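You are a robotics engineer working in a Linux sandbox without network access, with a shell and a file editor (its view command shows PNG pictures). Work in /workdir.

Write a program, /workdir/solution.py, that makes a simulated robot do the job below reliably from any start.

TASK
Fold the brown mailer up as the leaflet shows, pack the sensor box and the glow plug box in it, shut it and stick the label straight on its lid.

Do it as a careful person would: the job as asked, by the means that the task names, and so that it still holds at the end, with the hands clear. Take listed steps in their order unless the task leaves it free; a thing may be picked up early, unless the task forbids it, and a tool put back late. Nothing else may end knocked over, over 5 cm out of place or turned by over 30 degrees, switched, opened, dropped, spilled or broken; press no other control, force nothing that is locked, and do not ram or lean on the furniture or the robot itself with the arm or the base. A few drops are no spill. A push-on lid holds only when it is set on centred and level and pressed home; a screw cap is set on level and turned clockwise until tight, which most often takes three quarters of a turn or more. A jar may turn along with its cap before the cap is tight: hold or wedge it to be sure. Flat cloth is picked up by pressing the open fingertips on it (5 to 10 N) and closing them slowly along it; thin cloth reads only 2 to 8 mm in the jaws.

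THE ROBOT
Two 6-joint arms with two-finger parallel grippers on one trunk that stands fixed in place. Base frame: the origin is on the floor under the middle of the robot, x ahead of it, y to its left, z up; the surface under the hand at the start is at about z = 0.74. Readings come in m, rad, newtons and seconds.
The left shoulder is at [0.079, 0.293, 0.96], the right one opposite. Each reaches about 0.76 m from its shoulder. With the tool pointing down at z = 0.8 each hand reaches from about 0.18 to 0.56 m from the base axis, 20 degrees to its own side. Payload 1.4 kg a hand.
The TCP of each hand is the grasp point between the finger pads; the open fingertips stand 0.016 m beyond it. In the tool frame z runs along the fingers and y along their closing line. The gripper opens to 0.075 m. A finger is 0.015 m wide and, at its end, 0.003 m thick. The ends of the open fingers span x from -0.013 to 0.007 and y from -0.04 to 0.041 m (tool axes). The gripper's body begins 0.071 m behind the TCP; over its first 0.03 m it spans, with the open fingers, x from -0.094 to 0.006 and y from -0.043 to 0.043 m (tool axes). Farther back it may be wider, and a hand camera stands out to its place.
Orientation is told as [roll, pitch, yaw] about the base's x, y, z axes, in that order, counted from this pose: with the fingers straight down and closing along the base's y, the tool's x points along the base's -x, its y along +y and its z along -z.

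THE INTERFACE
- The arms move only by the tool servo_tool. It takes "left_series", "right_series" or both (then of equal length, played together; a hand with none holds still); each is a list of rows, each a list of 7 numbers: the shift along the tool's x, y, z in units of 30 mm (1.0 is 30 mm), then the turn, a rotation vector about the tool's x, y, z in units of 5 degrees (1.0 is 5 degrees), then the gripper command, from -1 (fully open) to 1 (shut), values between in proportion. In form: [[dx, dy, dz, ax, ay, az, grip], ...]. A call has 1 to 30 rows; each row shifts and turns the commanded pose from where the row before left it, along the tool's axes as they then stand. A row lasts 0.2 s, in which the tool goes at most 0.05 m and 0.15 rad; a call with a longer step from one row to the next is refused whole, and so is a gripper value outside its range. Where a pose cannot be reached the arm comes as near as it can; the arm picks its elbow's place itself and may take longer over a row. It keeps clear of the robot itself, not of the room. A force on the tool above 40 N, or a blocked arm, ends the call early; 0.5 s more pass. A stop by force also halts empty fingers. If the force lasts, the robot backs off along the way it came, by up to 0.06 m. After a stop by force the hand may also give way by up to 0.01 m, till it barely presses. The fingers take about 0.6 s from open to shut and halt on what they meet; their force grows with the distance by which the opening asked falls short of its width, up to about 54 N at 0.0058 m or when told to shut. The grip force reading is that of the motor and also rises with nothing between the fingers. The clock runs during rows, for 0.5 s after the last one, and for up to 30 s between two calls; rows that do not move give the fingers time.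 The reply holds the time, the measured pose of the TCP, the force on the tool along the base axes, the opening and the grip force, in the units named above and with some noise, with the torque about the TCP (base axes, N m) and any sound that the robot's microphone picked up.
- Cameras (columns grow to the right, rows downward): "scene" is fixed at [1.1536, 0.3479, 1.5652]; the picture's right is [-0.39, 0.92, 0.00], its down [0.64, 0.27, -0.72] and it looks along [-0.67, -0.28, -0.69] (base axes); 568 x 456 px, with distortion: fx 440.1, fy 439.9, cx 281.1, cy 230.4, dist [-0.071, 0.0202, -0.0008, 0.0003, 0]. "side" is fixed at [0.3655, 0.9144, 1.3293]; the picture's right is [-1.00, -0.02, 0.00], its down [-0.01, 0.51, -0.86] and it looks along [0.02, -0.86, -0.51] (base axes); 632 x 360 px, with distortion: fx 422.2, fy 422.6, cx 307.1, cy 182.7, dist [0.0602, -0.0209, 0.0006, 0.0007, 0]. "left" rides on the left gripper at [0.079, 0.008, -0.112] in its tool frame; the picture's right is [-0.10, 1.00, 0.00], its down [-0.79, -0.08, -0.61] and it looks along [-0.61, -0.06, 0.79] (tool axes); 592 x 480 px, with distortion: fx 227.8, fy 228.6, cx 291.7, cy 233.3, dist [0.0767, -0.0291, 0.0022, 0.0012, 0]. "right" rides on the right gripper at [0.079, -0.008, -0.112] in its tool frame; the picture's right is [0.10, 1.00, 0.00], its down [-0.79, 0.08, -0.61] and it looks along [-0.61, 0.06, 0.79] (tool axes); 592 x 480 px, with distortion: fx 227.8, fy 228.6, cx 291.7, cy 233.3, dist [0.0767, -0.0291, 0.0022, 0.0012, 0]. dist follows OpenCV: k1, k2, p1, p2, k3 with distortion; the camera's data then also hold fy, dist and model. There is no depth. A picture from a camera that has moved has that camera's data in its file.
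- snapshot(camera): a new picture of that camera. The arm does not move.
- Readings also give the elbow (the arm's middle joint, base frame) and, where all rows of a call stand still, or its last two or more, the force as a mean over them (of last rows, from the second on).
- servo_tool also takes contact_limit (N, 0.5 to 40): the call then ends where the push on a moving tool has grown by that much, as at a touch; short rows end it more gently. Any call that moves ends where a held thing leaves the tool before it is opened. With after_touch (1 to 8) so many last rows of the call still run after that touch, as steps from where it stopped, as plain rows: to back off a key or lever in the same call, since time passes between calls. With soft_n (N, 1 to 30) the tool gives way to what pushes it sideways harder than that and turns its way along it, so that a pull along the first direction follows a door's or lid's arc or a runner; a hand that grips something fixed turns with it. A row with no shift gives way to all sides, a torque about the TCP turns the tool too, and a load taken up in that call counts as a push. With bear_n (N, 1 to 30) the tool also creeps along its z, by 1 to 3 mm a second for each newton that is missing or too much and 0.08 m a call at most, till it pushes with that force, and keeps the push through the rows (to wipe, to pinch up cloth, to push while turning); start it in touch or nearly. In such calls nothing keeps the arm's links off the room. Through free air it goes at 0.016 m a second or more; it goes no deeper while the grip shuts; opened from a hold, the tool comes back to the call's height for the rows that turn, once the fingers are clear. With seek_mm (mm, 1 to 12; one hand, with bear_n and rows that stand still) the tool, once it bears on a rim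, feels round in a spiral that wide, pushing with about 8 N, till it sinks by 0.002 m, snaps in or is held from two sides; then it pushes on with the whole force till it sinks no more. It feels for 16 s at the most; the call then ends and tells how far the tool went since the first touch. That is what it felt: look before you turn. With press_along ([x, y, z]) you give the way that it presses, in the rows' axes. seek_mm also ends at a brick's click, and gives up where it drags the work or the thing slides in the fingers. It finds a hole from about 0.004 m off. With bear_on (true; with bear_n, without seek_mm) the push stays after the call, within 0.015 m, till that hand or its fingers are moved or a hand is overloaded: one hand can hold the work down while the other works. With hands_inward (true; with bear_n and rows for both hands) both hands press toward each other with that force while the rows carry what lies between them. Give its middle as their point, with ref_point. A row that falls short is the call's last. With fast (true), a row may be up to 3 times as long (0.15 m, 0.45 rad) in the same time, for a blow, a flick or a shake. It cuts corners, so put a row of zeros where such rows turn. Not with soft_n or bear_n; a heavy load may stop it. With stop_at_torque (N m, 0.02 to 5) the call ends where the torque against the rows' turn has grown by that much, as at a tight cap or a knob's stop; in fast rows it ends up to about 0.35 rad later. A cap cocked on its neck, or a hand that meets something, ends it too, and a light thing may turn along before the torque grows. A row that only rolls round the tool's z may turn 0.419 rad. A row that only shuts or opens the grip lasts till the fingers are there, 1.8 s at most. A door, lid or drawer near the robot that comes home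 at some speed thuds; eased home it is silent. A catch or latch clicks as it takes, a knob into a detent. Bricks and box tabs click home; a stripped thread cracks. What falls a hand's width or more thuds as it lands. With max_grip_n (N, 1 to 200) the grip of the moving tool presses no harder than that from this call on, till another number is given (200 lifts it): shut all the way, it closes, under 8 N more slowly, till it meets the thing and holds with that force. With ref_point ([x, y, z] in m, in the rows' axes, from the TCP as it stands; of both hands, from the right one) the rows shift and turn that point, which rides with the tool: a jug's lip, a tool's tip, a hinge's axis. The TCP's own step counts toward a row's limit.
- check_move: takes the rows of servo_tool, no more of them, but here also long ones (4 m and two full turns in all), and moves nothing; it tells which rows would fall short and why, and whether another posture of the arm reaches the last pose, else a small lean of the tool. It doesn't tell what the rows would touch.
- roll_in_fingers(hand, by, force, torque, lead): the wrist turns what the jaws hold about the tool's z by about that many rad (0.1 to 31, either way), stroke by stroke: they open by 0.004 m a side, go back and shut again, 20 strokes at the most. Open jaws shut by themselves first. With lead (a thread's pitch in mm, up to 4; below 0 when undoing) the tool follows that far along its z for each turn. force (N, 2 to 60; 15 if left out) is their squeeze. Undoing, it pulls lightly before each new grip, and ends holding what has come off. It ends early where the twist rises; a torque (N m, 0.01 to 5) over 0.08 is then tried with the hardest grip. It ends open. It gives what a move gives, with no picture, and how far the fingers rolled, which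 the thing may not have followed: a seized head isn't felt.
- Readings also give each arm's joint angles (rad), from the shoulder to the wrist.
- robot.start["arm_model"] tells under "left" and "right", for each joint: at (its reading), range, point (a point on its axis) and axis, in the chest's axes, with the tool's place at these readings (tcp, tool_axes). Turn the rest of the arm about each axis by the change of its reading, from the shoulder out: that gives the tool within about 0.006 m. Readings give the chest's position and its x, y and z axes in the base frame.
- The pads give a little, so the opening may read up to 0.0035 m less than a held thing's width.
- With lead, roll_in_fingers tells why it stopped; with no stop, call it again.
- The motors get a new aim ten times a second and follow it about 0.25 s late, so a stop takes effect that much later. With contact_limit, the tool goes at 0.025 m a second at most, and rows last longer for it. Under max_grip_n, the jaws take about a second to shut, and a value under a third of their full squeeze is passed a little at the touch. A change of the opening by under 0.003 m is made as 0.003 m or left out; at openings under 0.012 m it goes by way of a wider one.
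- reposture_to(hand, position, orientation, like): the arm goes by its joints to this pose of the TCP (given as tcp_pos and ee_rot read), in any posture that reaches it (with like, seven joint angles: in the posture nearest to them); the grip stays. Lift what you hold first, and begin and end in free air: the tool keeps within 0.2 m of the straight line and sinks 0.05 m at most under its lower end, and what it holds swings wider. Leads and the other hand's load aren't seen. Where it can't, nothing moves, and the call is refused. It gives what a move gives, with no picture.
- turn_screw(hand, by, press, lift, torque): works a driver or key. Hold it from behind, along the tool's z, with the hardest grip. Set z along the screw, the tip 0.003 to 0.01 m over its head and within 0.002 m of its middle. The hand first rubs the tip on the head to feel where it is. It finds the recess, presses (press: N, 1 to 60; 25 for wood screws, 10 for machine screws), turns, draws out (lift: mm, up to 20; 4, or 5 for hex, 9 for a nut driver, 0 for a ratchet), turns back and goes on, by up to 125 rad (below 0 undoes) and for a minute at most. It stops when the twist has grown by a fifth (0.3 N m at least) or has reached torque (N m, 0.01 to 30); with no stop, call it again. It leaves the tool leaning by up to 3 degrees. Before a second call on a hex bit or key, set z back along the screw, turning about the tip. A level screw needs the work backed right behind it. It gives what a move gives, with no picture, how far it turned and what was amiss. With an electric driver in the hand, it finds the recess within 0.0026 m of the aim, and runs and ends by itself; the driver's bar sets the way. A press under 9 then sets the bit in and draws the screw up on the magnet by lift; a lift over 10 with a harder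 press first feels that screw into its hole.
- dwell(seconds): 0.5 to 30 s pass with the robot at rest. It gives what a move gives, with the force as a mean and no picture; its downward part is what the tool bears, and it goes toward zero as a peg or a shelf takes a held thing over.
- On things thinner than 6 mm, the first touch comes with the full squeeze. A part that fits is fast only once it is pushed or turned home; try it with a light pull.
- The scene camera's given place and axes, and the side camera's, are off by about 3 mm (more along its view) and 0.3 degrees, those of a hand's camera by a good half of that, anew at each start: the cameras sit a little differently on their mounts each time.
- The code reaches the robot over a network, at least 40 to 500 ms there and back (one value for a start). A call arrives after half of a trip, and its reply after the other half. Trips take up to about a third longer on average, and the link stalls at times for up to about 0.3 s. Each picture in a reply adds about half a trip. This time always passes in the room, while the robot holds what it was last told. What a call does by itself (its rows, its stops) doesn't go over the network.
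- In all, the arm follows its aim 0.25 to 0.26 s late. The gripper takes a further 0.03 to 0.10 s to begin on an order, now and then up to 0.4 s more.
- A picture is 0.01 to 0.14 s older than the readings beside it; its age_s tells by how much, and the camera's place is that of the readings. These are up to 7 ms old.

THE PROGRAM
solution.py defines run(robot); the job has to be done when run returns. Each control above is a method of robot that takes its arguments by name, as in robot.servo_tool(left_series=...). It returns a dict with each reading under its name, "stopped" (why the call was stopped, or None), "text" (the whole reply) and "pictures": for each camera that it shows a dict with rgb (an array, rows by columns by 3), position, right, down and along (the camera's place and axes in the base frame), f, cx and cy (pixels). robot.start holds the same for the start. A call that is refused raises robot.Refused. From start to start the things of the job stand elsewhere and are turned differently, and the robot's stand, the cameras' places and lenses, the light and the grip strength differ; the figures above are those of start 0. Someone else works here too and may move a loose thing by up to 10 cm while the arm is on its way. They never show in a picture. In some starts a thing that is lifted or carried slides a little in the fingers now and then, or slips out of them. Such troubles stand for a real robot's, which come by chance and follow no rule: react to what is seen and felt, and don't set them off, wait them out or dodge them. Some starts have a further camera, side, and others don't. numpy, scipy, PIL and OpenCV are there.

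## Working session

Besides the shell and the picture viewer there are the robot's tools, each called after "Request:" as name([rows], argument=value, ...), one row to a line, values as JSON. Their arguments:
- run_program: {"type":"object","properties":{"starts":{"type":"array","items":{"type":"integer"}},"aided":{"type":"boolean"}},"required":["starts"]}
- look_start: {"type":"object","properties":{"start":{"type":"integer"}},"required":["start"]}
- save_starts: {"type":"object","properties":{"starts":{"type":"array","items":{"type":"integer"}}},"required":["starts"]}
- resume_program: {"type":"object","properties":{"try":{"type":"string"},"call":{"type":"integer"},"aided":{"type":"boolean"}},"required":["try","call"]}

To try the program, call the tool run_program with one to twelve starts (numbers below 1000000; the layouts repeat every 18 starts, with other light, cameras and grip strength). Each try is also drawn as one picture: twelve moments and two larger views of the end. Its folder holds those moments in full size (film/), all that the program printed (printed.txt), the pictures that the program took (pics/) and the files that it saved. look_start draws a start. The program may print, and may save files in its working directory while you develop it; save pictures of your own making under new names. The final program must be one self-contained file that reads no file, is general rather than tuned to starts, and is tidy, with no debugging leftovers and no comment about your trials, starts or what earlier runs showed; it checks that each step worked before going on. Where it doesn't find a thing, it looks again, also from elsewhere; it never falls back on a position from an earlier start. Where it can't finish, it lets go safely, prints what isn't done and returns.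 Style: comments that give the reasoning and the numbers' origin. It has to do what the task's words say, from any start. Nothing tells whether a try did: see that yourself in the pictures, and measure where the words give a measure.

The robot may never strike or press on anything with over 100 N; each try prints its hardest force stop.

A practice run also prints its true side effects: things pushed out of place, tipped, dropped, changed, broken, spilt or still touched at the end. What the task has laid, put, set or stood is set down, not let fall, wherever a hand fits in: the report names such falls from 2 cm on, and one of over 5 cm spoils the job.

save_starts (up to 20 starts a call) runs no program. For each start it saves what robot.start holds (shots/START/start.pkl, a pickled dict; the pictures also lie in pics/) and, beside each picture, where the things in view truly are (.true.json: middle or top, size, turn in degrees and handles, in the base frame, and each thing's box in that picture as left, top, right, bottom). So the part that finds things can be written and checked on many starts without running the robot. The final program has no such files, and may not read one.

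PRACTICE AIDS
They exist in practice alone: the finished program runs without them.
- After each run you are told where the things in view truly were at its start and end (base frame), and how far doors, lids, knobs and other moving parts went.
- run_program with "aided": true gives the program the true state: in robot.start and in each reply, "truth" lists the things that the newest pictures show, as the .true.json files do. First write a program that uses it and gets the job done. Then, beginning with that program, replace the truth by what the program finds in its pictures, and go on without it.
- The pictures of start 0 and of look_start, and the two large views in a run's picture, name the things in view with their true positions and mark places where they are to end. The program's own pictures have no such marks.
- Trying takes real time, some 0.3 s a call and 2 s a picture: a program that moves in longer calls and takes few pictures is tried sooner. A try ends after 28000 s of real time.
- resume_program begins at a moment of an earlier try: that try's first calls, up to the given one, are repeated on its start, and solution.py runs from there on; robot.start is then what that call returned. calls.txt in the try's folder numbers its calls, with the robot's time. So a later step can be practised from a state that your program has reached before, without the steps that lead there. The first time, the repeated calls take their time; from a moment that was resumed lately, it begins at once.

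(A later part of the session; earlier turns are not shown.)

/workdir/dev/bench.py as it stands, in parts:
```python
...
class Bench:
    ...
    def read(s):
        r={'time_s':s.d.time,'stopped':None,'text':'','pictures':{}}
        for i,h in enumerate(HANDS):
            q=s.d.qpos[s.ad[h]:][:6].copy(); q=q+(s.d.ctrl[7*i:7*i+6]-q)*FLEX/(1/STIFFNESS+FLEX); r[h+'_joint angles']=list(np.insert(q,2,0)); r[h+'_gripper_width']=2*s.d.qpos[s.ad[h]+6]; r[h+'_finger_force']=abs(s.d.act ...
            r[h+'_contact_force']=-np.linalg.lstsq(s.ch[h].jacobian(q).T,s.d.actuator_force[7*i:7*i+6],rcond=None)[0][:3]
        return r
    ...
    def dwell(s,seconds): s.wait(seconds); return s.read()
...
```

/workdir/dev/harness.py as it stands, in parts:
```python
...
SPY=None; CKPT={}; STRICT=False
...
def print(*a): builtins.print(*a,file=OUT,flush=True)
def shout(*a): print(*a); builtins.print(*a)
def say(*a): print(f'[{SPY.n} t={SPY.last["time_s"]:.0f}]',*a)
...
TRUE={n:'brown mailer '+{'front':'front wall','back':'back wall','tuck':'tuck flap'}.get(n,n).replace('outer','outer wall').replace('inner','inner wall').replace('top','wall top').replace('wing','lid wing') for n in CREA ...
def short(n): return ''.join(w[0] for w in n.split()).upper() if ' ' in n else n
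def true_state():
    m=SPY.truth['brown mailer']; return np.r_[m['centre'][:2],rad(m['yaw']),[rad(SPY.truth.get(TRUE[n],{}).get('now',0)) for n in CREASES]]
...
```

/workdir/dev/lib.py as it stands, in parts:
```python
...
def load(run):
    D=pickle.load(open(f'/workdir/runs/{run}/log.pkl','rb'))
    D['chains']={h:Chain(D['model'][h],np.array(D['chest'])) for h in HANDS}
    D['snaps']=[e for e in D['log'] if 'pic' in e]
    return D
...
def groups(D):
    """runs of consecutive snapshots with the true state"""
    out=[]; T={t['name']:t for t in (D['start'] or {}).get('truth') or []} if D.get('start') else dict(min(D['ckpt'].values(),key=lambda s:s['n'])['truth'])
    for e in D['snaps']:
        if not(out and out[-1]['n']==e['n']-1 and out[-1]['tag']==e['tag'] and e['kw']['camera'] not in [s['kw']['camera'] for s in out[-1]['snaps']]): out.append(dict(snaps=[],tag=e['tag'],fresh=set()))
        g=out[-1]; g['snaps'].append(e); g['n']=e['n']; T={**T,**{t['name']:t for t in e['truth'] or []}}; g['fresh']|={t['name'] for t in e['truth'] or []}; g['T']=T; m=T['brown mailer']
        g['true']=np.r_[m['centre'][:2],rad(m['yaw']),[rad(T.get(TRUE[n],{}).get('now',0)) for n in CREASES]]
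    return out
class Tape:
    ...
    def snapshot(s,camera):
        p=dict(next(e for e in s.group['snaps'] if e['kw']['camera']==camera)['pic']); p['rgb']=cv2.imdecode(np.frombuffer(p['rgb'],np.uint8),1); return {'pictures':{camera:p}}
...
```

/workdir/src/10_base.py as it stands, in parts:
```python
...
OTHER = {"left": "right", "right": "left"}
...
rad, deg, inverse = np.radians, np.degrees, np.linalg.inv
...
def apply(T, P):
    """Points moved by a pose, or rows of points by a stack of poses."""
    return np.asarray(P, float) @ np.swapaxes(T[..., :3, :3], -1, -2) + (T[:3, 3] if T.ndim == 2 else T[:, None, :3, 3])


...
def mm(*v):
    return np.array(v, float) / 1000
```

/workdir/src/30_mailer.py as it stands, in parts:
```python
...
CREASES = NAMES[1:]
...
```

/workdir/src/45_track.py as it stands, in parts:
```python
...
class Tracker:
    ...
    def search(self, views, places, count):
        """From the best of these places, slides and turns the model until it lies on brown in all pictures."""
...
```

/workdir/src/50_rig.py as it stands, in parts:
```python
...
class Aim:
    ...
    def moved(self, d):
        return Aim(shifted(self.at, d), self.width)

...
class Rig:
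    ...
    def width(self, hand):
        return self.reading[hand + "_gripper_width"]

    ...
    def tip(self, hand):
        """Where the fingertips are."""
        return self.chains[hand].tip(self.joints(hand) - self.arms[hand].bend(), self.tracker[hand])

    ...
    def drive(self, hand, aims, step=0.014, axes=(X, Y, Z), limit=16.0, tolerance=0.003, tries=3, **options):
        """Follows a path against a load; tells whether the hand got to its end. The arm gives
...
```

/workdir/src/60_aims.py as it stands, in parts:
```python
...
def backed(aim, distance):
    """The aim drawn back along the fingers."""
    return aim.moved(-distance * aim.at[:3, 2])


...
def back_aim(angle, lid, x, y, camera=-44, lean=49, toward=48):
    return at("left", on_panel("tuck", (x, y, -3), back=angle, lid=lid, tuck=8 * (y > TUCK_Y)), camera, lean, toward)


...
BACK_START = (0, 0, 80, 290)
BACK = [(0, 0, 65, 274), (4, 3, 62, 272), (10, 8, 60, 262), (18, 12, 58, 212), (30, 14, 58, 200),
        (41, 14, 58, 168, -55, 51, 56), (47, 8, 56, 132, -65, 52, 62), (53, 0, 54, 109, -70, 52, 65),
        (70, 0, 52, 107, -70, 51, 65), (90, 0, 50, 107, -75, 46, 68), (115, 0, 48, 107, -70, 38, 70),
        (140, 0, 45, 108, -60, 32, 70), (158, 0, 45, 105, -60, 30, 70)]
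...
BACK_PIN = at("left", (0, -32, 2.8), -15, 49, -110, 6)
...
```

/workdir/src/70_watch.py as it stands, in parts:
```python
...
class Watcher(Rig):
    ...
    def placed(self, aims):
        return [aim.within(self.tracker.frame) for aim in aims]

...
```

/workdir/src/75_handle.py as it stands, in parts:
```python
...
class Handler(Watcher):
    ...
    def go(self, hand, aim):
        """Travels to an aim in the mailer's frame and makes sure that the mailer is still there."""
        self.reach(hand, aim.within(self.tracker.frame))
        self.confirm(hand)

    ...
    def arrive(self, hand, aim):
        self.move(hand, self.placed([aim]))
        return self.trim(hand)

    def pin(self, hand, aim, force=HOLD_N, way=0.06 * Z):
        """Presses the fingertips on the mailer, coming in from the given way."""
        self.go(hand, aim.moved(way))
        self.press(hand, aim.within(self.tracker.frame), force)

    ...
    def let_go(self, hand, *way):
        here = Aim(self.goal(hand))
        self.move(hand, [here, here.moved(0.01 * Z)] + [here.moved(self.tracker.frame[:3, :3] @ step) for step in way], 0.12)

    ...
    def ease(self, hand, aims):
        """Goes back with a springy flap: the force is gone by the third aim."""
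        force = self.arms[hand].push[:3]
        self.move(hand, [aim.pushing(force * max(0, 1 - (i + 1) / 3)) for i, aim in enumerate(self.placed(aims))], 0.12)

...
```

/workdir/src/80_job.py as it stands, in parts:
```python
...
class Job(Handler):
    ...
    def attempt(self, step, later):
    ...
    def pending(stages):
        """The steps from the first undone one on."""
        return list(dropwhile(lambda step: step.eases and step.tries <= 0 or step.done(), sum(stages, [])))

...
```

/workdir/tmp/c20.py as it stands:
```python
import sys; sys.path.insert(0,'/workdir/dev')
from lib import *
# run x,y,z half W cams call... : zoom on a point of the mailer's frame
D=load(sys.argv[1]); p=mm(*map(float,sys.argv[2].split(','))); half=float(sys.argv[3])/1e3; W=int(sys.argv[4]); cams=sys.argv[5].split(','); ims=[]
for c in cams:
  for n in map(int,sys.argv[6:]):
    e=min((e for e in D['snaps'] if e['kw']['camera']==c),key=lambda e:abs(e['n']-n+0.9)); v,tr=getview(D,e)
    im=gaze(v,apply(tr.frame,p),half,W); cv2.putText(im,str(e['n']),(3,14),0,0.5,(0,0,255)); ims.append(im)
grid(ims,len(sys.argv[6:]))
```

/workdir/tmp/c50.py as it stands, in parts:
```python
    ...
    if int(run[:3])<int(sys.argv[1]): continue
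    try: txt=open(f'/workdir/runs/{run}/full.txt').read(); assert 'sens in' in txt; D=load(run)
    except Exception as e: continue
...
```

```bash
cd /workdir && cat src/25_shape.py src/70_watch.py
```

```text
# ------------------------------------------------------------------ the robot's shape

def _hand_balls():
    """Balls (x, y, z, radius in mm, from the fingertips) that fill a hand with its fingers shut.

    The outline was measured in pictures that one hand took of the other.
    """
    balls = [(2, 0, -5, 5), (-1, 0, -17, 9), (-1, 0, -33, 12), (-20, 0, -33, 10), (-38, 0, -50, 11)]
    balls += [(x, y, -55, 13) for x in (-1, -20) for y in (-7, 7)]                       # fingers
    balls += [(x, y, -83, 17) for x in (-80, -55, -28, -3) for y in (-31, -10, 10, 31)]  # slide plate
    balls += [(x, y, -66, 10) for x in (-86, -65) for y in (-14, 14)] + [(-82, 0, -110, 17)]
    balls += [(-44, 0, z, 31) for z in (-120, -145, -170)]                               # wrist
    balls += [(x, 0, -137, 7) for x in (0, 20, 40, 60)] + [(86, 0, -136, 19)]            # camera on its stalk
    return np.array(balls, float) / 1000


HAND_BALLS = _hand_balls()
FINGER_BALLS = 9
LINK_RADIUS = 0.034


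def block(frame, low, high):
    """An obstacle: a box between two corners in a frame."""
    return inverse(frame), np.array(low, float), np.array(high, float)


BEAM = block(np.eye(4), [-0.08, -0.435, 0.807], [0.163, 0.435, 0.857])     # the cross beam that the arms stand on
TRUNK = [BEAM] + [block(pose(y * Y), [-0.05, -0.042, low], [ahead, 0.042, high])     # with each arm's foot and shoulder
                  for y in (0.3, -0.3) for ahead, low, high in ((0.1, 0.857, 0.95), (0.118, 0.95, 1.05))]
TABLE_TOP = block(np.eye(4), [-1, -1, 0], [2, 1, TABLE])
NO_LOAD = np.zeros((0, 4))


def arm_balls(chain, q, width, load=NO_LOAD):
    """Centres and radii of balls that fill an arm from the elbow on, at true joint angles q."""
    T, points, axes = chain.links(q)
    fingers, spread = HAND_BALLS[:FINGER_BALLS], np.array([0, width / 2, 0, 0])
    hand = np.vstack([fingers + spread, fingers - spread, HAND_BALLS[FINGER_BALLS:], load])
    hub = T[..., :3, :3] @ chain.hub + T[..., :3, 3]
    elbow, wrist, out = points[..., 2, :], points[..., 3, :], unit(points[..., 4, :] - hub)
    arm = [elbow + t * (wrist - elbow) for t in np.linspace(0, 1, 9)]
    arm += [hub + out * d for d in (0, 0.03, 0.055)] + [(hub + wrist) / 2]
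    return np.concatenate([apply(T, hand[:, :3]), np.stack(arm, -2)], -2), np.r_[hand[:, 3], [LINK_RADIUS] * len(arm)]


def apart(a, b):
    """The gap between two arms' balls; the robot's own guard wants 14 mm more round the thick links."""
    distance = np.linalg.norm(a[0][..., :, None, :] - b[0][..., None, :, :], axis=-1)
    first, second = (radii + 0.014 * (radii == LINK_RADIUS) for _, radii in (a, b))
    return (distance - first[:, None] - second).min((-1, -2))


def clearance(balls, blocks):
    """The gap between a set of balls and the nearest of some obstacles."""
    least = np.ones(balls[0].shape[:-2])
    for back, low, high in blocks:
        centres = apply(back, balls[0])
        outside = np.maximum(low - centres, centres - high)
        distance = np.linalg.norm(np.maximum(outside, 0), axis=-1) + np.minimum(outside.max(-1), 0)
        least = np.minimum(least, (distance - balls[1]).min(-1))
    return least


# ------------------------------------------------------------------ looking about

NEARBY = grid_of(*[np.arange(-0.12, 0.13, 0.03)] * 2, rad(np.arange(-45, 46, 15)))    # someone may move a thing by 10 cm
INSIDE = grid_of(np.arange(-0.045, 0.05, 0.015), np.arange(-0.036, 0.04, 0.012), rad(np.arange(-90, 90, 15)))
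# Poses of the left hand over the blank's middle that turn each joint well: place, camera's heading, lean, its heading.
CALIBRATION = [(mm(0, 40, 150), 180, 0, 0), (mm(20, 40, 110), 130, 35, 130), (mm(0, 70, 120), 80, 20, 160),
               (mm(40, 80, 110), 160, 45, 75), (mm(-30, 40, 110), 220, 35, 120), (mm(0, 120, 100), 170, 25, -110)]
RESTS = {hand: Aim(tool([0.30, -0.33 * SIDE[hand], 0.95], -X)) for hand in HANDS}      # out of the way, before each shoulder


class Watcher(Rig):
    """Knows where everything is, and moves the hands between those things."""

    def __init__(self, robot):
        super().__init__(robot)
        self.things = {}        # blocks of what stands on the table beside the mailer
        self.packed = {}        # boxes in the mailer: x, y, yaw in its frame
        self.clamped = None     # (hand, wall) while a hand holds the mailer by a wall
        self.off_table = []     # blocks of the air beyond the table's near and left edge
        self.let_go_at = None   # where a box last left the hand
        self.tints = {}         # how bright and warm the table looks to each camera

    def trace(self, *a, **k):
        pass

    def view(self, camera, picture=None):
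        """Takes a picture and works out what the robot and the other things hide in it."""
        picture = picture or self.robot.snapshot(camera=camera)["pictures"][camera]
        arm = self.arms.get(camera)
        view = View(camera, picture, self.joints(camera), arm.bend(), np.linalg.norm(arm.push[:3])) if arm else View(camera, picture)
        self.tracker.place(view)
        balls = []
        for hand in HANDS:
            q = self.joints(hand) - self.arms[hand].bend()
            centres, radii = self.balls(hand, q, self.width(hand))
            points = self.chains[hand].links(q)[1]
            balls += [(centres, radii + (0.002 if hand == camera else 0.007)), (np.linspace(points[0], points[2], 10), np.full(10, 0.055))]
        view.hide_robot(*(np.concatenate(part) for part in zip(*balls)))
        view.hide(self.things.values())
        if camera not in self.tints:
            table = grid_of(np.arange(0.3, 0.6, 0.01), np.arange(-0.45, 0.45, 0.01), [TABLE])
            uv = view.project(table)
            light, warmth = (view.pick(image, uv[view.shows(table, uv)]) for image in (view.light, view.warmth))
            lit = np.percentile(light, 70)
            self.tints[camera] = lit, np.median(warmth[light >= lit])
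        view.balance(*self.tints[camera])
        return view

    def angle(self, crease):
        return self.tracker.angle(crease)

    def placed(self, aims):
        return [aim.within(self.tracker.frame) for aim in aims]

    def obstacles(self):
        return panel_blocks(self.tracker["mailer"]) + list(self.things.values())

    def comfort(self, hand, poses, width, obstacles, room=0.025, push=None, frames=None):
        """1 or more where a hand can well take a pose, and push there; 0 or less where it cannot.

        With the mailer's frame for each pose, the forearm also has to clear the lid."""
        chain = self.chains[hand]
        q = chain.angles(poses)
        balls = arm_balls(chain, np.nan_to_num(q), width or 0)
        q = q - self.tracker[hand][:6]
        # At 35 degrees the elbow has 5 mm of reach left, at 60 degrees 30 mm.
        scores = [chain.margin(q) / 0.35, (np.nan_to_num(deg(q[:, 2])) - 35) / 25,
                  clearance(balls, TRUNK) / 0.03, clearance(balls, obstacles) / room]
        if frames is not None and self.angle("back") > 45:
            lid = panel_blocks(self.tracker["mailer"], ("lid", "tuck", "left wing", "right wing"))
            lid = [(back @ self.tracker.frame @ inverse(frames), low, high) for back, low, high in lid]
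            scores.append(0.5 + clearance((balls[0][:, balls[1] == LINK_RADIUS], LINK_RADIUS), lid) / 0.016)
        if push is not None:
            q = q + (push[:, None] @ chain.jacobian(q))[:, 0] * (1 / STIFFNESS + FLEX)
            scores.append(clearance(arm_balls(chain, np.nan_to_num(q), width or 0), TRUNK) / 0.025)
        return np.min(scores, 0)

    def reach(self, hand, aim):
        """Travels to an aim in the base frame; an idle other hand makes way if it has to."""
        obstacles = self.obstacles() + [TABLE_TOP]
        try:
            return self.travel(hand, aim, obstacles)
        except Blocked:
            if self.arms[OTHER[hand]].push.any():
                raise
            self.travel(OTHER[hand], RESTS[OTHER[hand]], obstacles)
            return self.travel(hand, aim, obstacles)

    def park(self, hand):
        if gap(self.goal(hand), RESTS[hand].at)[0] > 0.02:
            self.reach(hand, RESTS[hand])

    def park_both(self):
        for hand in HANDS:
            with suppress(Failed):
                self.park(hand)

    def withdraw(self):
        """Takes both hands off the work, from wherever a step has ended."""
        self.clamped = None
        for hand in sorted(HANDS, key=lambda hand: np.linalg.norm(self.arms[hand].push)):
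            arm = self.arms[hand]
            if clearance(self.balls(hand), self.obstacles() + [TABLE_TOP]) > 0.015 and not arm.push.any():
                continue
            with suppress(Failed):
                self.play({hand: [np.r_[self.joints(hand) - arm.bend(), np.zeros(6), arm.width]] * 4})
                arm.load = NO_LOAD
                self.grip(hand, min(FULL_OPENING, self.width(hand) + 0.012), max_grip_n=200)
            for way in (-0.06 * self.goal(hand)[:3, 2], 0.06 * Z):
                with suppress(Failed):
                    self.move(hand, [Aim(self.goal(hand)).moved(way)], 0.08)
                    break

    def peer(self, hand, target, bearings, rises, distance):
        """Brings a hand's camera to that distance from a point, from the roomiest of these directions (degrees)."""
        chain, poses = self.chains[hand], []
        # The fingers fill the picture from 32 degrees off their own direction on; 15 is the middle of the rest.
        seat = pose(mm(79, -8 * SIDE[hand], -128), turn(-rad(15) * Y))
        for bearing in rad(bearings):
            for rise in rad(rises):
                out = np.cos(rise) * heading(bearing) + np.sin(rise) * Z
                camera = tool(target + distance * out, heading(bearing), 90 - deg(rise))
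                poses += [camera @ pose(R=turn(Z * roll)) @ inverse(seat) for roll in rad(np.arange(0, 360, 20))]
        q = np.nan_to_num(chain.angles(np.array(poses)))
        score = np.minimum(self.comfort(hand, np.array(poses), 0, self.obstacles() + [TABLE_TOP], 0.04),
                           apart(arm_balls(chain, q, 0), self.balls(OTHER[hand])) / 0.06)
        best = np.argmax(np.minimum(score, 1) - 0.03 * np.abs(q - self.arms[hand].q).sum(1))
        if score[best] < 0.5:
            return False
        try:
            return self.reach(hand, Aim(poses[best], 0))
        except Failed:
            return False

    # -------------------------------------------------------------- the mailer

    def views(self, *cameras):
        return [self.view(camera) for camera in (*self.fixed_cameras, *(cameras or HANDS))]

    def glance(self, hand):
        """A picture from where a hand has just come to; the other cameras help if the mailer is not as expected."""
        self.tracker.loosen(0.0015, 1)
        if self.tracker.follow([self.view(hand)], enough=0.7) <= 0.7:
            self.tracker.loosen(0.005, 2.5)
            if self.tracker.follow(self.views(), self.tracker["mailer"][:3] + NEARBY) <= POOR_FIT:
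                raise Moved("the mailer is not where it was")

    def look(self):
        """Brings the mailer's model up to date, looking again from elsewhere while any of it is in doubt.

        Returns the last pictures."""
        self.tracker.loosen(0.004, 2.5)
        for tries in range(5):
            views = self.views()
            fit = self.tracker.follow(views, self.tracker["mailer"][:3] + NEARBY if tries < 2 else HAUNTS["mailer"])
            panel = next((crease for crease in CREASES if self.tracker.doubt(crease) > SURE), "floor")
            self.trace(f"look {fit:.2f} {panel}")
            if fit > (0.68 if tries < 2 else POOR_FIT) and (panel == "floor" or tries >= 2):
                return views
            if fit <= POOR_FIT:
                self.withdraw()
                self.tracker.loosen(0.01, 7)
                if tries == 0:
                    self.park_both()
                    continue
            frames = self.tracker.frames
            target = apply(frames[NAMES.index(panel)], OUTLINES[panel].mean(0))
            free = sorted((hand for hand in HANDS if not self.arms[hand].push.any()), key=lambda hand: (hand in panel) == tries % 2)
            rises = (35, 50) if tries % 2 else (60, 78)
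            bearings = [b for b in range(0, 360, 30) if panel_hits(
                frames, target + 0.3 * heading(rad(b)) + 0.3 * np.tan(rad(rises[0])) * Z, target[None]).min() > -0.005]
            any(self.peer(hand, target, bearings or [180], rises, 0.24 if fit > POOR_FIT else 0.4) for hand in free)
        raise Failed("the mailer cannot be made out")

    def calibrate(self, hand):
        """Pictures of the flat blank from six postures show the arm's errors to about 1 mm. Returns them."""
        chain, flip, views = self.chains[hand], np.array([1, -SIDE[hand], 1]), []
        for offset, camera, lean, toward in CALIBRATION:
            # Where a pose over the blank is too tight, one nearer to the arm's own ground does as well.
            middles = np.linspace(self.tracker.frame[:3, 3], flip * [0.37, 0.12, TABLE + 0.02], 8)
            poses = np.array([tool(m + flip * offset, flip * heading(rad(camera)), lean, flip * heading(rad(toward))) for m in middles])
            with suppress(Failed):
                self.reach(hand, Aim(poses[np.argmax(self.comfort(hand, poses, 0, self.obstacles(), 0.04).clip(max=0.7))], 0))
                views.append(self.view(hand))
                self.tracker.follow(views[-1:])
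        self.park(hand)
        return views

    # -------------------------------------------------------------- the other things

    def measure_table(self, views):
        """Finds the table's near left corner. Beyond its edges, a blue leg could pass for a box."""
        xs, ys = np.arange(0.6, 0.1, -0.005), np.arange(-0.4, 0.9, 0.005)
        cells, votes = grid_of(xs, ys, [TABLE]), 0
        for view in views:
            uv = view.project(cells)
            votes = votes + view.shows(cells, uv) * view.pick(table_top(view), uv)
        near, left, _ = cells[np.argmax(votes.reshape(len(ys), -1).cumsum(0).cumsum(1))]
        self.trace(f"table {near:.3f} {left:.3f}")
        self.off_table = [block(pose(TABLE * Z), [-1, -1, -0.01], [near, 1, 0.025]), block(pose(TABLE * Z), [-1, left, -0.01], [1, 2, 0.025])]

    def spot(self, name, views, places):
        """The frame of a thing on the table, if the pictures show it."""
        others = panel_blocks(self.tracker["mailer"]) + self.off_table + [thing for key, thing in self.things.items() if key != name]
        for view in views:
            view.hide(others)
        return SHAPES[name].find(views, places)

    def spot_on_mailer(self, name, views, height, screens):
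        """The x, y, yaw in the mailer's frame of a thing at that height over its floor, if the pictures show it."""
        for view in views:
            view.hide(panel_blocks(self.tracker["mailer"], screens) + [self.things["easel"]])
        frame = SHAPES[name].find(views, INSIDE, shifted(self.tracker.frame, (height - TABLE) * Z))
        place = None if frame is None else place_of(inverse(self.tracker.frame) @ frame)
        return place if place is not None and np.all(np.abs(place[:2]) < mm(65, 45)) else None

    def seek(self, name, hand, notice, views=None):
        """Takes pictures until notice finds a thing in them: from here, from above where it should be, and all round."""
        if notice(views or self.views(hand)):
            return
        low, high = HAUNTS[name].min(0), HAUNTS[name].max(0)
        last = inverse(self.things[name][0])[:3, 3] if name in self.things else self.let_go_at
        likely = [] if last is None else [(last, (50, 70))]
        if name in BOXES and self.angle("left outer") > 60:
            likely += [(self.tracker.frame[:3, 3], (76, 86))]
        around = [(np.r_[(low + (high - low) * [x, y, 0])[:2], TABLE], (40, 55, 70)) for x in (0.3, 0.65) for y in (0.5, 0.8, 0.2)]
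        for targets in (likely, around):
            # Glare and what stands in the way change with the side that one looks from.
            for bearings in ((150, 180, 210), (30, 60, 90, 120), (240, 270, 300, 330)):
                for target, rises in targets:
                    if self.peer(hand, target, bearings, rises, 0.3) and notice(self.views(hand)):
                        return
        raise Failed(f"the {name} is nowhere to be seen")

    def notice_box(self, name, views):
        place = self.spot_on_mailer(name, views, CARD, CREASES) if self.angle("left outer") > 60 else None
        if place is not None:
            self.packed[name] = place
            self.things.pop(name, None)
            return True
        frame = self.spot(name, views, HAUNTS[name])
        if frame is not None:
            self.things[name] = SHAPES[name].block(frame)
        return frame is not None

    def notice_label(self, views):
        """Finds the feeder, and on one of its four sides the label."""
        feeder = self.spot("feeder", views, HAUNTS["feeder"])
        frames = [inverse(self.things["feeder"][0])] if "feeder" in self.things else []
        if feeder is not None:
            frames += [feeder @ pose(R=turn(Z * a)) @ LABEL_ON_FEEDER for a in rad([0, 90, 180, 270])]
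        label = SHAPES["label"].find(views, np.array([place_of(frame) for frame in frames]), pose(0.075 * Z)) if frames else None
        if label is not None:
            self.things["feeder"] = block(label, mm(-62, -42, -75), mm(62, 105, 12))
        return label is not None

    def notice_easel(self, views):
        frame = self.spot("easel", views, HAUNTS["easel"])
        if frame is not None:
            self.things["easel"] = block(frame @ SHAPES["easel"].seat, mm(0, -210, -150), mm(10, 210, 150))
        return frame is not None

    def find_box(self, name, views=None):
        self.seek(name, "left", partial(self.notice_box, name), views)

    def find_label(self, views=None):
        self.seek("feeder", "right", self.notice_label, views)

    def review(self):
        """Looks at what a step has left: the mailer, a box that was let go, and boxes that have been moved."""
        views = self.look()
        for name in BOXES:
            if name in self.things:
                last = inverse(self.things[name][0])
                frame = self.spot(name, views, HAUNTS[name][np.linalg.norm(HAUNTS[name][:, :2] - last[:2, 3], axis=1) < 0.13])
                if frame is not None and gap(frame, last)[0] > 0.04:     # half hidden, a box may seem 3 cm off
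                    self.things[name] = SHAPES[name].block(frame)
            elif name not in self.packed:
                self.find_box(name, views)

    def survey(self):
        """Finds everything on the table, in the first pictures and with the hands drawn aside, and calibrates the arms."""
        self.tracker.locked = set(CREASES)
        self.tracker.expect_place(HAUNTS["mailer"].mean(0), 0.1)
        views = [self.view(camera, picture) for camera, picture in self.robot.start["pictures"].items()]
        self.park_both()
        views += self.views()
        # The hands' cameras are some degrees off as yet, so the fixed ones are asked first.
        fixed = [view for view in views if view.camera not in HANDS]
        if all(self.tracker.follow(some, HAUNTS["mailer"], 0.6) <= 0.6 for some in (fixed, views)):
            self.look()
        views = [view for view in views if view.camera not in HANDS or self.tracker.follow([view]) > POOR_FIT]
        self.seek("easel", "right", self.notice_easel, views)
        self.notice_label(views)
        self.park_both()
        left_views, right_views = (self.calibrate(hand) for hand in HANDS)
        for view in views + left_views + right_views:
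            self.tracker.place(view)
        self.measure_table(views + left_views + right_views)
        self.find_label(views)
        for name in BOXES:
            self.find_box(name, views + left_views)
        self.tracker.locked = set()
```

```bash
cd /workdir && sed -n 1,75p src/30_mailer.py; cat > dev/x11.py <<'E'
def experiment(g):
    stages=g.stages()
    while not g.pending(stages[:1]): del stages[0]
    step,*later=g.pending(stages); side='left' if 'left' in step.what else 'right'
    play=g.play
    def filmed(*a,**k):
        r=play(*a,**k); SPY.tag='film'
        for c in (side,OTHER[side],'scene'): SPY.snapshot(camera=c)
        t=dict(zip(CREASES,deg(true_state()[3:])))
        say('tip',apply(inverse(g.tracker.frame),g.tip(side)[:3,3])*1e3,'w%.1f'%(g.width(side)*1e3),*['%s%.1f%s'%(short(c),t[c],'?'*(SPY.n-SPY.seen.get(TRUE[c],0)>3)) for c in [side+' '+p for p in ('outer','top','inner','front ear','back ear')]+['front','back']])
        return r
    g.play=filmed
    g.attempt(step,[])
E
python3 dev/build.py dev/x11.py 073_start129 340 && grep -n "def play" -A32 src/50_rig.py
```

```text
# ------------------------------------------------------------------ the mailer's shape
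# Measured on rectified pictures of the flat blank, in mm. The mailer's frame has its origin under
# the middle of the floor panel, x along the front wall to the right and y toward the lid.

CARD = 0.0028                      # thickness
SIDE_X, TOP_X, INNER_X, END_X = 93.4, 160.2, 167.1, 231.5   # creases and end of a side wall
EAR_X, EAR_END, WING_X = 90.0, 139.5, 82.0
WALL_Y, LID_Y, TUCK_Y, TUCK_END, FRONT_END = 54.0, 121.0, 225.2, 286.0, 120.3


def _panels():
    """name: (parent, point on the crease, crease axis, outline)."""
    def whole(half):
        return half + [(-x, y) for x, y in half[::-1]]

    corner = [(57 + 20 * np.cos(a), 265.8 + 20 * np.sin(a)) for a in rad([0, 22, 45, 68, 90])]
    ear = [(EAR_X, 58), (EAR_END, 59), (EAR_END, 102), (116, 117), (EAR_X, 118)]
    panels = {
        "floor": (None, (0, 0), X, whole([(SIDE_X, -WALL_Y), (SIDE_X, WALL_Y)])),
        "front": ("floor", (0, -WALL_Y), -X,
                  whole([(0.1, -109.5), (8, -112.5), (11, -FRONT_END), (EAR_X, -FRONT_END), (EAR_X, -WALL_Y)])),
        "back": ("floor", (0, WALL_Y), X, whole([(EAR_X, WALL_Y), (EAR_X, LID_Y)])),
        "lid": ("back", (0, LID_Y), X, whole([(WING_X, LID_Y), (WING_X, TUCK_Y)])),
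        "tuck": ("lid", (0, TUCK_Y), X, whole([(77, TUCK_Y)] + corner)),
    }
    sided = {
        "front ear": ("front", EAR_X, [(x, -y) for x, y in ear]),
        "back ear": ("back", EAR_X, ear),
        "wing": ("lid", WING_X, [(WING_X, 123.5), (95, 125.5), (105, 131), (120, 143.6), (EAR_END, 167.5),
                                 (EAR_END, 198), (WING_X, 219.3)]),
        "outer": ("floor", SIDE_X, [(SIDE_X, -55.2), (TOP_X, -55.2), (TOP_X, 55.2), (SIDE_X, 55.2)]),
        "top": ("outer", TOP_X, [(TOP_X, -51.5), (INNER_X, -51.3), (INNER_X, 51.3), (TOP_X, 51.5)]),
        "inner": ("top", INNER_X, [(INNER_X, -51.3), (END_X, -48), (END_X, 48), (INNER_X, 51.3)]),
    }
    for side, s in (("left", -1), ("right", 1)):
        for name, (parent, x, outline) in sided.items():
            parent = parent if parent in panels else f"{side} {parent}"
            panels[f"{side} {name}"] = (parent, (s * x, 0), -s * Y, [(s * a, b) for a, b in outline])
    return {name: (parent, mm(*point, CARD * 500), axis, np.array(outline) / 1000)
            for name, (parent, point, axis, outline) in panels.items()}


PANELS = _panels()
NAMES = list(PANELS)
CREASES = NAMES[1:]
SIDE = {"left": -1, "right": 1}    # sign of x in the mailer's frame


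def _rim(step=0.006):
    """Points along every panel's outline: panel number, place and outward normal, all unfolded."""
    owner, place, normal = [], [], []
    for k, name in enumerate(NAMES):
        outline = PANELS[name][3]
        way = np.sign(cv2.contourArea(outline.astype(np.float32), oriented=True))
        for a, b in zip(outline, np.roll(outline, -1, 0)):
            n = int(round(np.linalg.norm(b - a) / step))
            for t in (np.arange(n) + 0.5) / max(n, 1):
                owner.append(k)
                place.append([*(a + t * (b - a)), CARD / 2])
                normal.append(way * unit([b[1] - a[1], a[0] - b[0], 0]))
    return np.array(owner), np.array(place), np.array(normal)


def _blank():
    """A map of the flat blank in mm, about its origin at (300, 300): the panels' numbers, or -1."""
    owners = np.full((600, 600), -1, np.int16)
    for k, name in enumerate(NAMES):
        cv2.fillPoly(owners, [np.round((PANELS[name][3] * 1000 + 300) * 8).astype(np.int32)], k, shift=3)
    return owners


def panel_at(P):
    return BLANK[tuple(np.round(P[:, 1::-1] * 1000 + 300).astype(int).T)]
resume [340]
165:    def play(self, paths, **options):
166-        """Runs joint paths of one or both arms together; tells whether they got to their ends."""
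167-        paths = {hand: np.array(path) for hand, path in paths.items()}
168-        count = max(len(path) for path in paths.values())
169-        self.check_room(paths)
170-        rows = {hand: [self.arms[hand].row(knot) for knot in path] for hand, path in paths.items()}
171-        while any(self.arms[hand].late for hand in paths):
172-            count += 1
173-            for hand, path in paths.items():
174-                rows[hand].append(self.arms[hand].row(path[-1]))
175-        for first in range(0, count, ROWS_PER_CALL):
176-            series = {hand + "_series": rows[hand][first:first + ROWS_PER_CALL] for hand in paths}
177-            before = {hand: self.joints(hand) for hand in HANDS}
178-            self.reading = self.robot.servo_tool(**series, **options)
179-            self.clicks += str(self.reading.get("heard")).count("click")
180-            short = [hand for hand in paths if any(key.startswith(hand + " hand out of reach") for key in self.reading)]
181-            if self.reading["stopped"] or short:
182-                # The robot has dropped the old command and goes on from where the arm stands.
183-                holds = {hand: [self.arms[hand].knot] for hand in HANDS if hand not in paths and self.arms[hand].push.any()}
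184-                for hand in HANDS if self.reading["stopped"] else paths:
185-                    self.arms[hand].restart(self.joints(hand) if hand in paths else before[hand])
186-                if holds and self.reading["stopped"]:
187-                    self.play({hand: path * 3 for hand, path in holds.items()})
188-                return False
189-        return True
190-
191-    def move(self, hand, aims, speed=0.15, **options):
192-        return self.move_both({hand: aims}, speed, **options)
193-
194-    def move_both(self, ways, speed=0.15, **options):
195-        """Moves along straight lines; two hands pass their aims in step."""
196-        counts = np.max([self.pace(hand, aims, speed) for hand, aims in ways.items()], 0)
197-        return self.play({hand: self.plan(hand, aims, counts) for hand, aims in ways.items()}, **options)
```

```bash
cd /workdir && cat runs/073_start129/printed.txt | cut -c1-300 | head -8; python3 - <<'E'
import sys; sys.path.insert(0,'dev')
from lib import *
import re
D=load('073_start129'); g=groups(D)[-1]; print(g['T']['brown mailer back wall'])
for run in sorted(glob.glob('/workdir/runs/07[03]*_start*')):
    run=os.path.basename(run); D=load(run); txt=open(f'/workdir/runs/{run}/full.txt').read()
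    i=3+CREASES.index('back'); j=3+CREASES.index('front'); end=re.search(r'\[(\d+) t=\d+\] rolled',txt)
    if not end: continue
    G=[g for g in groups(D) if g['true'][i]>0.5 and g['n']<int(end.group(1)) and TRUE['back'] in g['fresh']]
    m=re.search(r'raising the back wall.*?\[(\d+) t=\d+\] peak +(.*?)\|',txt,re.S)
    print(run[:3],run[9:],' '.join('%.0f'%deg(g['true'][i]) for g in G if g['tag']=='look' or g is G[-1]),'| f%.0f'%deg(next(g['true'][j] for g in G if g['true'][j]>1.3)),m.group(1),m.group(2))
E
```

```text
FAILED rolling the left wall did not succeed ['rolling the left wall']
finished 603 1003.4
{'name': 'brown mailer back wall', 'centre': [0.502, 0.114, 0.775], 'moves': 'turns', 'axis': [0.41, -0.91, -0.01], 'pivot': [0.495, 0.112, 0.742], 'now': 79.1, 'shut_open': [90.0, 0.0]}
070 103 84 84 83 81 81 81 78 85 | f88 174 l off[-1.3 -2.  8.6] F[2.7 -4.5 -8.5] r off[1.8 1.2 4.1] F[ 0.  0. -16.] w0.0/4.9 
070 106 83 83 82 82 82 82 78 86 | f88 157 l off[1.7 -2.7 10.4] F[1.4 -4.2 -9. ] r off[2.2 4.5 7. ] F[ 0.  0. -16.] w0.0/4.7 
070 107 82 82 82 82 81 81 78 86 | f88 167 l off[-2.5 1.2 9.2] F[3.1 -5.1 -8. ] r off[1.1 3.9 4.8] F[ 0.  0. -16.] w0.0/4.9 
070 108 79 79 79 79 79 79 76 86 | f88 198 l off[-2.9 0.3 8.3] F[3. -5.5 -7.8] r off[-1.  0.9 4.3] F[ 0.  0. -16.] w0.0/4.8 
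070 109 81 81 81 80 80 80 77 86 | f90 165 l off[-2.9 1.2 9.3] F[3.2 -5.6 -7.6] r off[1.3 4.8 5.7] F[ 0.  0. -16.] w0.0/4.9 
070 111 80 80 79 79 79 79 76 84 | f88 171 l off[-1.6 -1.3 7.4] F[2.6 -4.6 -8.5] r off[0.7 -1.3 3.8] F[ 0.  0. -16.] w0.0/4.7 
070 113 84 82 81 80 80 80 76 84 | f88 146 l off[-2.8 -0.6 9.6] F[3.3 -4.9 -8.1] r off[0.3 2.4 3.6] F[ 0.  0. -16.] w0.0/4.7 
070 115 81 81 80 80 79 79 79 77 85 | f88 179 l off[-2.1 1.6 9. ] F[3.1 -5.1 -8. ] r off[-0.3 2.1 4.2] F[ 0.  0. -16.] w0.0/4.8 
070 116 81 81 81 80 80 80 77 85 | f91 188 l off[-3.7 1.2 8.7] F[3.8 -4.9 -7.9] r off[-0.2 2.3 5.3] F[ 0.  0. -16.] w0.0/4.9 
070 119 79 79 79 79 79 78 76 84 | f88 181 l off[-2.7 -0.4 10.3] F[2.7 -4.7 -8.4] r off[2. 2. 4.1] F[ 0.  0. -16.] w0.0/4.8 
070 122 82 78 78 78 78 78 78 78 77 86 | f80 170 l off[-2.3 -0.9 8. ] F[3.2 -4.6 -8.3] r off[1.1 4.2 5.7] F[ 0.  0. -16.] w0.0/4.8 
073 114 80 78 78 78 78 78 78 76 85 | f88 199 l off[-2.4 -1.4 7.6] F[3.2 -4.7 -8.2] r off[-0.1 1.7 3.8] F[ 0.  0. -16.] w0.0/4.8 
073 119 83 81 81 81 80 80 80 80 78 86 | f90 185 l off[-0.7 0.8 9.9] F[2.3 -5. -8.4] r off[2. 4.4 4.3] F[ 0.  0. -16.] w0.0/4.6 
073 128 84 82 82 81 81 80 77 84 | f87 183 l off[-0.8 -2. 10.2] F[2.9 -4.8 -8.3] r off[1.5 2.9 4.8] F[ 0.  0. -16.] w0.0/4.1 
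073 129 84 82 81 81 81 81 81 77 84 | f88 173 l off[-1.5 -0.9 7.7] F[2.7 -5. -8.2] r off[-0.1 -0.  4.5] F[ 0.  0. -16.] w0.0/3.8 
073 130 83 83 81 80 80 80 80 76 84 | f88 165 l off[-2. -1.7 8.4] F[3.4 -4.9 -8. ] r off[2. -0.4 3.4] F[ 0.  0. -16.] w0.0/4.7 
073 132 79 79 79 79 78 78 77 85 | f88 209 l off[-0.9 -1.3 8.3] F[3. -4.7 -8.3] r off[0. 1.7 4.4] F[ 0.  0. -16.] w0.0/4.8 
073 133 84 82 82 81 81 80 80 76 84 | f87 189 l off[-2.4 -0.7 7.5] F[2.8 -4.9 -8.3] r off[0.4 3.6 5.3] F[ 0.  0. -16.] w0.0/5.1 
073 135 80 79 79 79 79 79 79 78 75 85 | f88 201 l off[-4.3 0.6 10.8] F[3.4 -5.5 -7.6] r off[0.6 2.2 3. ] F[ 0.  0. -16.] w0.0/4.9 
073 136 81 81 81 80 80 80 76 85 | f88 193 l off[-1.7 -0.6 8.8] F[2.8 -5.4 -7.9] r off[2.3 1.4 5.5] F[ 0.  0. -16.] w0.0/4.9 
073 138 84 83 81 80 80 80 76 84 | f88 171 l off[0.6 -0.8 7.3] F[2. -4.8 -8.5] r off[2.1 1.4 3.5] F[ 0.  0. -16.] w0.0/4.7 
073 140 81 76 75 76 78 78 78 78 78 78 78 78 78 78 76 85 | f86 189 l off[-1.4 -1.7 9.2] F[3.3 -4.2 -8.5] r off[1.3 1.2 5.4] F[ 0.  0. -16.] w0.0/4.8 
073 141 80 80 80 80 80 79 77 85 | f88 166 l off[-2.9 -0.2 9.4] F[3. -4.8 -8.3] r off[-0.9 1.7 3.4] F[ 0.  0. -16.] w0.0/4.8 
```

```bash
cd /workdir && sed -n '/def correction/,/def travel/p' src/50_rig.py; cat > dev/x11.py <<'E'
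def experiment(g):
    stages=g.stages()
    while not g.pending(stages[:1]): del stages[0]
    step,*later=g.pending(stages)
    def film(tag):
        SPY.tag='film'
        for c in ('side','scene'): SPY.snapshot(camera=c)
        t=dict(zip(CREASES,deg(true_state()[3:]))); M=inverse(g.tracker.frame)
        shout(SPY.n,tag,'tip',apply(M,g.tip('left')[:3,3])*1e3,'F',M[:3,:3]@g.arms['left'].push[:3],*['%s %.1f'%(c,t[c]) for c in ('back','lid','tuck','front')],true_state()[:3]*[1e3,1e3,57.3])
    def raise_back(self=g):
        self.pin("right", BACK_PIN, 16)
        self.go("left", back_aim(*BACK_START).moved(0.05 * Z))
        self.arrive("left", back_aim(*BACK_START))
        self.drive("left", self.placed([back_aim(*p) for p in BACK[:-1]]), tries=2, limit=10); film('140')
        self.drive("left", self.placed([back_aim(*p) for p in BACK[-1:]]), tries=2, limit=10); film('158')
        for limit in (12,14):
            self.drive("left", [], tries=2, limit=limit); film(limit)
        self.robot.dwell(seconds=28); film('dwelt')
        out = [back_aim(a, 0, 50, 108, -70, lean, 70) for a, lean in ((140, 32), (115, 38), (95, 46), (78, 50))]
        self.ease("left", out + [backed(out[-1], 0.04)]); film('eased')
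        self.let_go("right", mm(0, -40, 40))
        self.robot.dwell(seconds=28); film('rest')
    step.act=raise_back
    g.attempt(step,[o.needs for o in later if o.needs])
E
python3 dev/build.py dev/x11.py 073_start129 114
```

```text
    def correction(self, hand, axes):
        """The change of force, along the given axes, that would bring the fingertips to their goal."""
        J = self.chains[hand].jacobian(self.arms[hand].q)[:3]
        give = axes @ (J * (1 / STIFFNESS + FLEX)) @ J.T @ axes.T
        return np.linalg.solve(give, axes @ self.behind(hand)) @ axes

    def drive(self, hand, aims, step=0.014, axes=(X, Y, Z), limit=16.0, tolerance=0.003, tries=3, **options):
        """Follows a path against a load; tells whether the hand got to its end. The arm gives
        3 to 7 mm a newton, so after each short step the force is raised by what it fell behind."""
        arm, axes = self.arms[hand], np.array(axes)
        stops, last, width = [], self.goal(hand), arm.width
        for aim in aims:
            n = max(1, int(np.ceil(np.dot(gap(last, aim.at), [1, 0.05]) / step - 0.3)))
            new = width if aim.width is None else aim.width
            stops += [Aim(between(last, aim.at, t), width + t * (new - width)) for t in np.arange(1, n + 1) / n]
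            last, width = aim.at, new
        halts = 0
        for i, stop in enumerate(stops + (stops[-1:] or [Aim(last)]) * tries):
            if i >= len(stops) and np.linalg.norm(axes @ self.behind(hand)) < tolerance:
                return True
            force = arm.push[:3] + 0.9 * self.correction(hand, axes)
            halts += not self.move(hand, [stop.pushing(force * min(1, limit / (np.linalg.norm(force) + 1e-9)))], 0.1, **options)
            if halts > 2:
                raise Failed(f"the {hand} arm is held up")
        return np.linalg.norm(axes @ self.behind(hand)) < 2 * tolerance

    def travel(self, hand, aim, obstacles, room=0.015):
resume [114]
```

Request:
resume_program(try="073_start129", call=114, aided=true)

```text
start 129: the program ran to its end; ended at 377 s after 82 calls; force stops 0; side effects: none; picture: runs/074_start129/film.png
truly, at the start (base frame, m): brown mailer middle [0.439, 0.108, 0.741], turned -64.0 degrees; sensor box middle [0.507, 0.553, 0.75], turned 140.0 degrees; brown mailer inside top [0.443, 0.11, 0.743], turned -64.0 degrees; glow plug box middle [0.398, 0.463, 0.749], turned 75.0 degrees; label middle [0.38, -0.268, 0.815], turned -92.0 degrees; brown mailer left inner wall middle [0.352, 0.288, 0.741], turned to 0.0 degrees (shut 90.0, open 0.0); brown mailer front wall middle [0.361, 0.07, 0.741], turned to 0.0 degrees (shut 90.0, open 0.0); brown mailer left wall top middle [0.367, 0.256, 0.741], turned to 0.0 degrees (shut 90.0, open 0.0); brown mailer right front ear middle [0.411, -0.032, 0.741], turned to -0.0 degrees (shut 90.0, open 0.0); brown mailer left outer wall middle [0.384, 0.222, 0.741], turned to -0.0 degrees (shut 90.0, open 0.0); brown mailer left front ear middle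 [0.312, 0.173, 0.741], turned to -0.0 degrees (shut 90.0, open 0.0); brown mailer left back ear middle [0.467, 0.248, 0.741], turned to 0.0 degrees (shut 90.0, open 0.0); brown mailer right outer wall middle [0.495, -0.006, 0.741], turned to -0.0 degrees (shut 90.0, open 0.0); brown mailer right wall top middle [0.511, -0.039, 0.741], turned to 0.0 degrees (shut 90.0, open 0.0); brown mailer left lid wing middle [0.548, 0.28, 0.741], turned to 0.0 degrees (shut 90.0, open 0.0); brown mailer right inner wall middle [0.527, -0.072, 0.741], turned to 0.0 degrees (shut 90.0, open 0.0)
truly, at the end (base frame, m): brown mailer middle [0.407, 0.113, 0.741], turned -14.0 degrees; sensor box middle [0.507, 0.553, 0.75], turned 140.0 degrees; brown mailer inside top [0.408, 0.117, 0.743], turned -14.0 degrees; glow plug box middle [0.313, 0.505, 0.749], turned 91.0 degrees; label middle [0.38, -0.268, 0.815], turned -92.0 degrees; brown mailer front wall middle [0.386, 0.03, 0.751], turned to 17.0 degrees (shut 90.0, open 0.0); brown mailer left lid wing middle [0.319, 0.2, 0.86], turned to 0.1 degrees (shut 90.0, open 0.0); brown mailer lid middle [0.423, 0.174, 0.861], turned to -0.6 degrees (shut 90.0, open 0.0); brown mailer left back ear middle [0.313, 0.201, 0.773], turned to -11.8 degrees (shut 90.0, open 0.0); brown mailer back wall middle [0.421, 0.168, 0.775], turned to 86.0 degrees (shut 90.0, open 0.0); brown mailer right front ear middle [0.496, 0.003, 0.751], turned to 0.0 degrees (shut 90.0, open 0.0); brown mailer left front ear middle [0.276, 0.059, 0.751], turned to 0.4 degrees (shut 90.0, open 0.0); brown mailer tuck flap middle [0.422, 0.172, 0.942], turned to 16.7 degrees (shut 90.0, open 0.0); brown mailer right outer wall middle [0.53, 0.082, 0.742],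 turned to 0.0 degrees (shut 90.0, open 0.0); brown mailer left outer wall middle [0.284, 0.145, 0.742], turned to 0.0 degrees (shut 90.0, open 0.0); brown mailer left wall top middle [0.248, 0.154, 0.742], turned to 0.2 degrees (shut 90.0, open 0.0)
truly, parts that move: brown mailer left inner wall turns from 90 (shut) to 0 (open) degrees: 0 at the start, 0 to 0 on the way, 0 at the end; brown mailer front wall turns from 90 (shut) to 0 (open) degrees: 0 at the start, 0 to 42 on the way, 17 at the end; brown mailer left wall top turns from 90 (shut) to 0 (open) degrees: 0 at the start, 0 to 0.3 on the way, 0.2 at the end; brown mailer right front ear turns from 90 (shut) to 0 (open) degrees: -0 at the start, -0 to -0 on the way, 0 at the end; brown mailer left outer wall turns from 90 (shut) to 0 (open) degrees: -0 at the start, -0 to 0.3 on the way, 0 at the end; brown mailer left front ear turns from 90 (shut) to 0 (open) degrees: -0 at the start, -0 to 0.4 on the way, 0.4 at the end; brown mailer left back ear turns from 90 (shut) to 0 (open) degrees: 0 at the start, -25.2 to 0.1 on the way, -11.8 at the end; brown mailer right outer wall turns from 90 (shut) to 0 (open) degrees: -0 at the start, -0 to 0.1 on the way, 0 at the end
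172 140 tip [-46.7  14.6  42.4] F [ 2.3 -4.7 -6.2] back 131.1 lid 9.2 tuck 16.7 front 17.0 [407. 113. -14.]
178 158 tip [-47.3   6.5  32. ] F [ 3.1 -4.4 -8.5] back 143.4 lid -15.1 tuck 16.7 front 17.0 [407. 113. -14.]
182 12 tip [-47.3   5.4  31.8] F [  3.7  -4.8 -10.4] back 144.3 lid -16.7 tuck 16.7 front 17.0 [407. 113. -14.]
186 14 tip [-47.5   4.7  30.6] F [  4.4  -4.8 -12.4] back 145.5 lid -18.8 tuck 16.7 front 17.0 [407. 113. -14.]
189 dwelt tip [-47.5   4.7  30.6] F [  4.4  -4.8 -12.4] back 145.6 lid -18.8 tuck 16.7 front 17.0 [407. 113. -14.]
192 eased tip [-61.   99.3  79.9] F [0. 0. 0.] back 86.1 lid -0.6 tuck 16.7 front 17.0 [407. 113. -14.]
196 rest tip [-61.   99.3  79.9] F [0. 0. 0.] back 86.0 lid -0.6 tuck 16.7 front 17.0 [407. 113. -14.]
```

```bash
cd /workdir && grep -h "peak" runs/073_start1[234]*/full.txt | grep -v "l off.*F\[[1-4]" | cut -c1-110 | head -12; python3 tmp/c20.py 074_start129 0,-20,70 170 560 scene,side 186; python3 - <<'E'
import cv2,numpy as np
a=cv2.imread('/workdir/tmp/a.png'); cv2.imwrite('/workdir/tmp/a.png',np.hstack([a[:560],a[560:]]))
E
```

```text
[218 t=400] peak  r off[1.6 0.4 6.2] F[-1.  8.6 -6.8] w9.9/0.0 | (375,-4,-19) 
[208 t=410] peak  r off[-0.1 2.  7.5] F[0.2 7.4 -7.3] w8.0/0.0 | (408,114,-15) 
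[200 t=313] peak  r off[0.5 -0.4 4.6] F[-1.  9.3 -5.7] w9.7/0.0 | 
[245 t=390] peak  r off[2.2 1.8 7.5] F[-1.5 8.4 -6.9] w9.9/0.0 | (383,30,-31) 
[226 t=414] peak  r off[1.6 2.9 7. ] F[-1.4 8.7 -6.6] w10.1/0.0 | (372,94,-33) 
[236 t=374] peak  r off[0.2 1.6 5.1] F[-0.6 9. -6.3] w10.0/0.0 | (375,-21,-26) 
[229 t=389] peak  r off[0.7 0.1 6.4] F[0.  9.1 -6.1] w9.8/0.0 | 
[205 t=323] peak  r off[2.1 0.6 6.3] F[-1.2 8.7 -6.6] w10.0/0.0 | (425,23,-26) 
[382 t=616] peak  r off[1.4 18.1 28.2] F[-0.1 1.6 -0.1] w9.9/0.0 | 
[435 t=712] peak  r off[-1.5 1.8 7.1] F[-1.5 9.3 -5.7] w9.7/0.0 | RFE=0
[196 t=320] peak  r off[0.6 3.6 7.7] F[-1.2 7.2 -7.7] w8.0/0.0 | (361,51,-29) 
```

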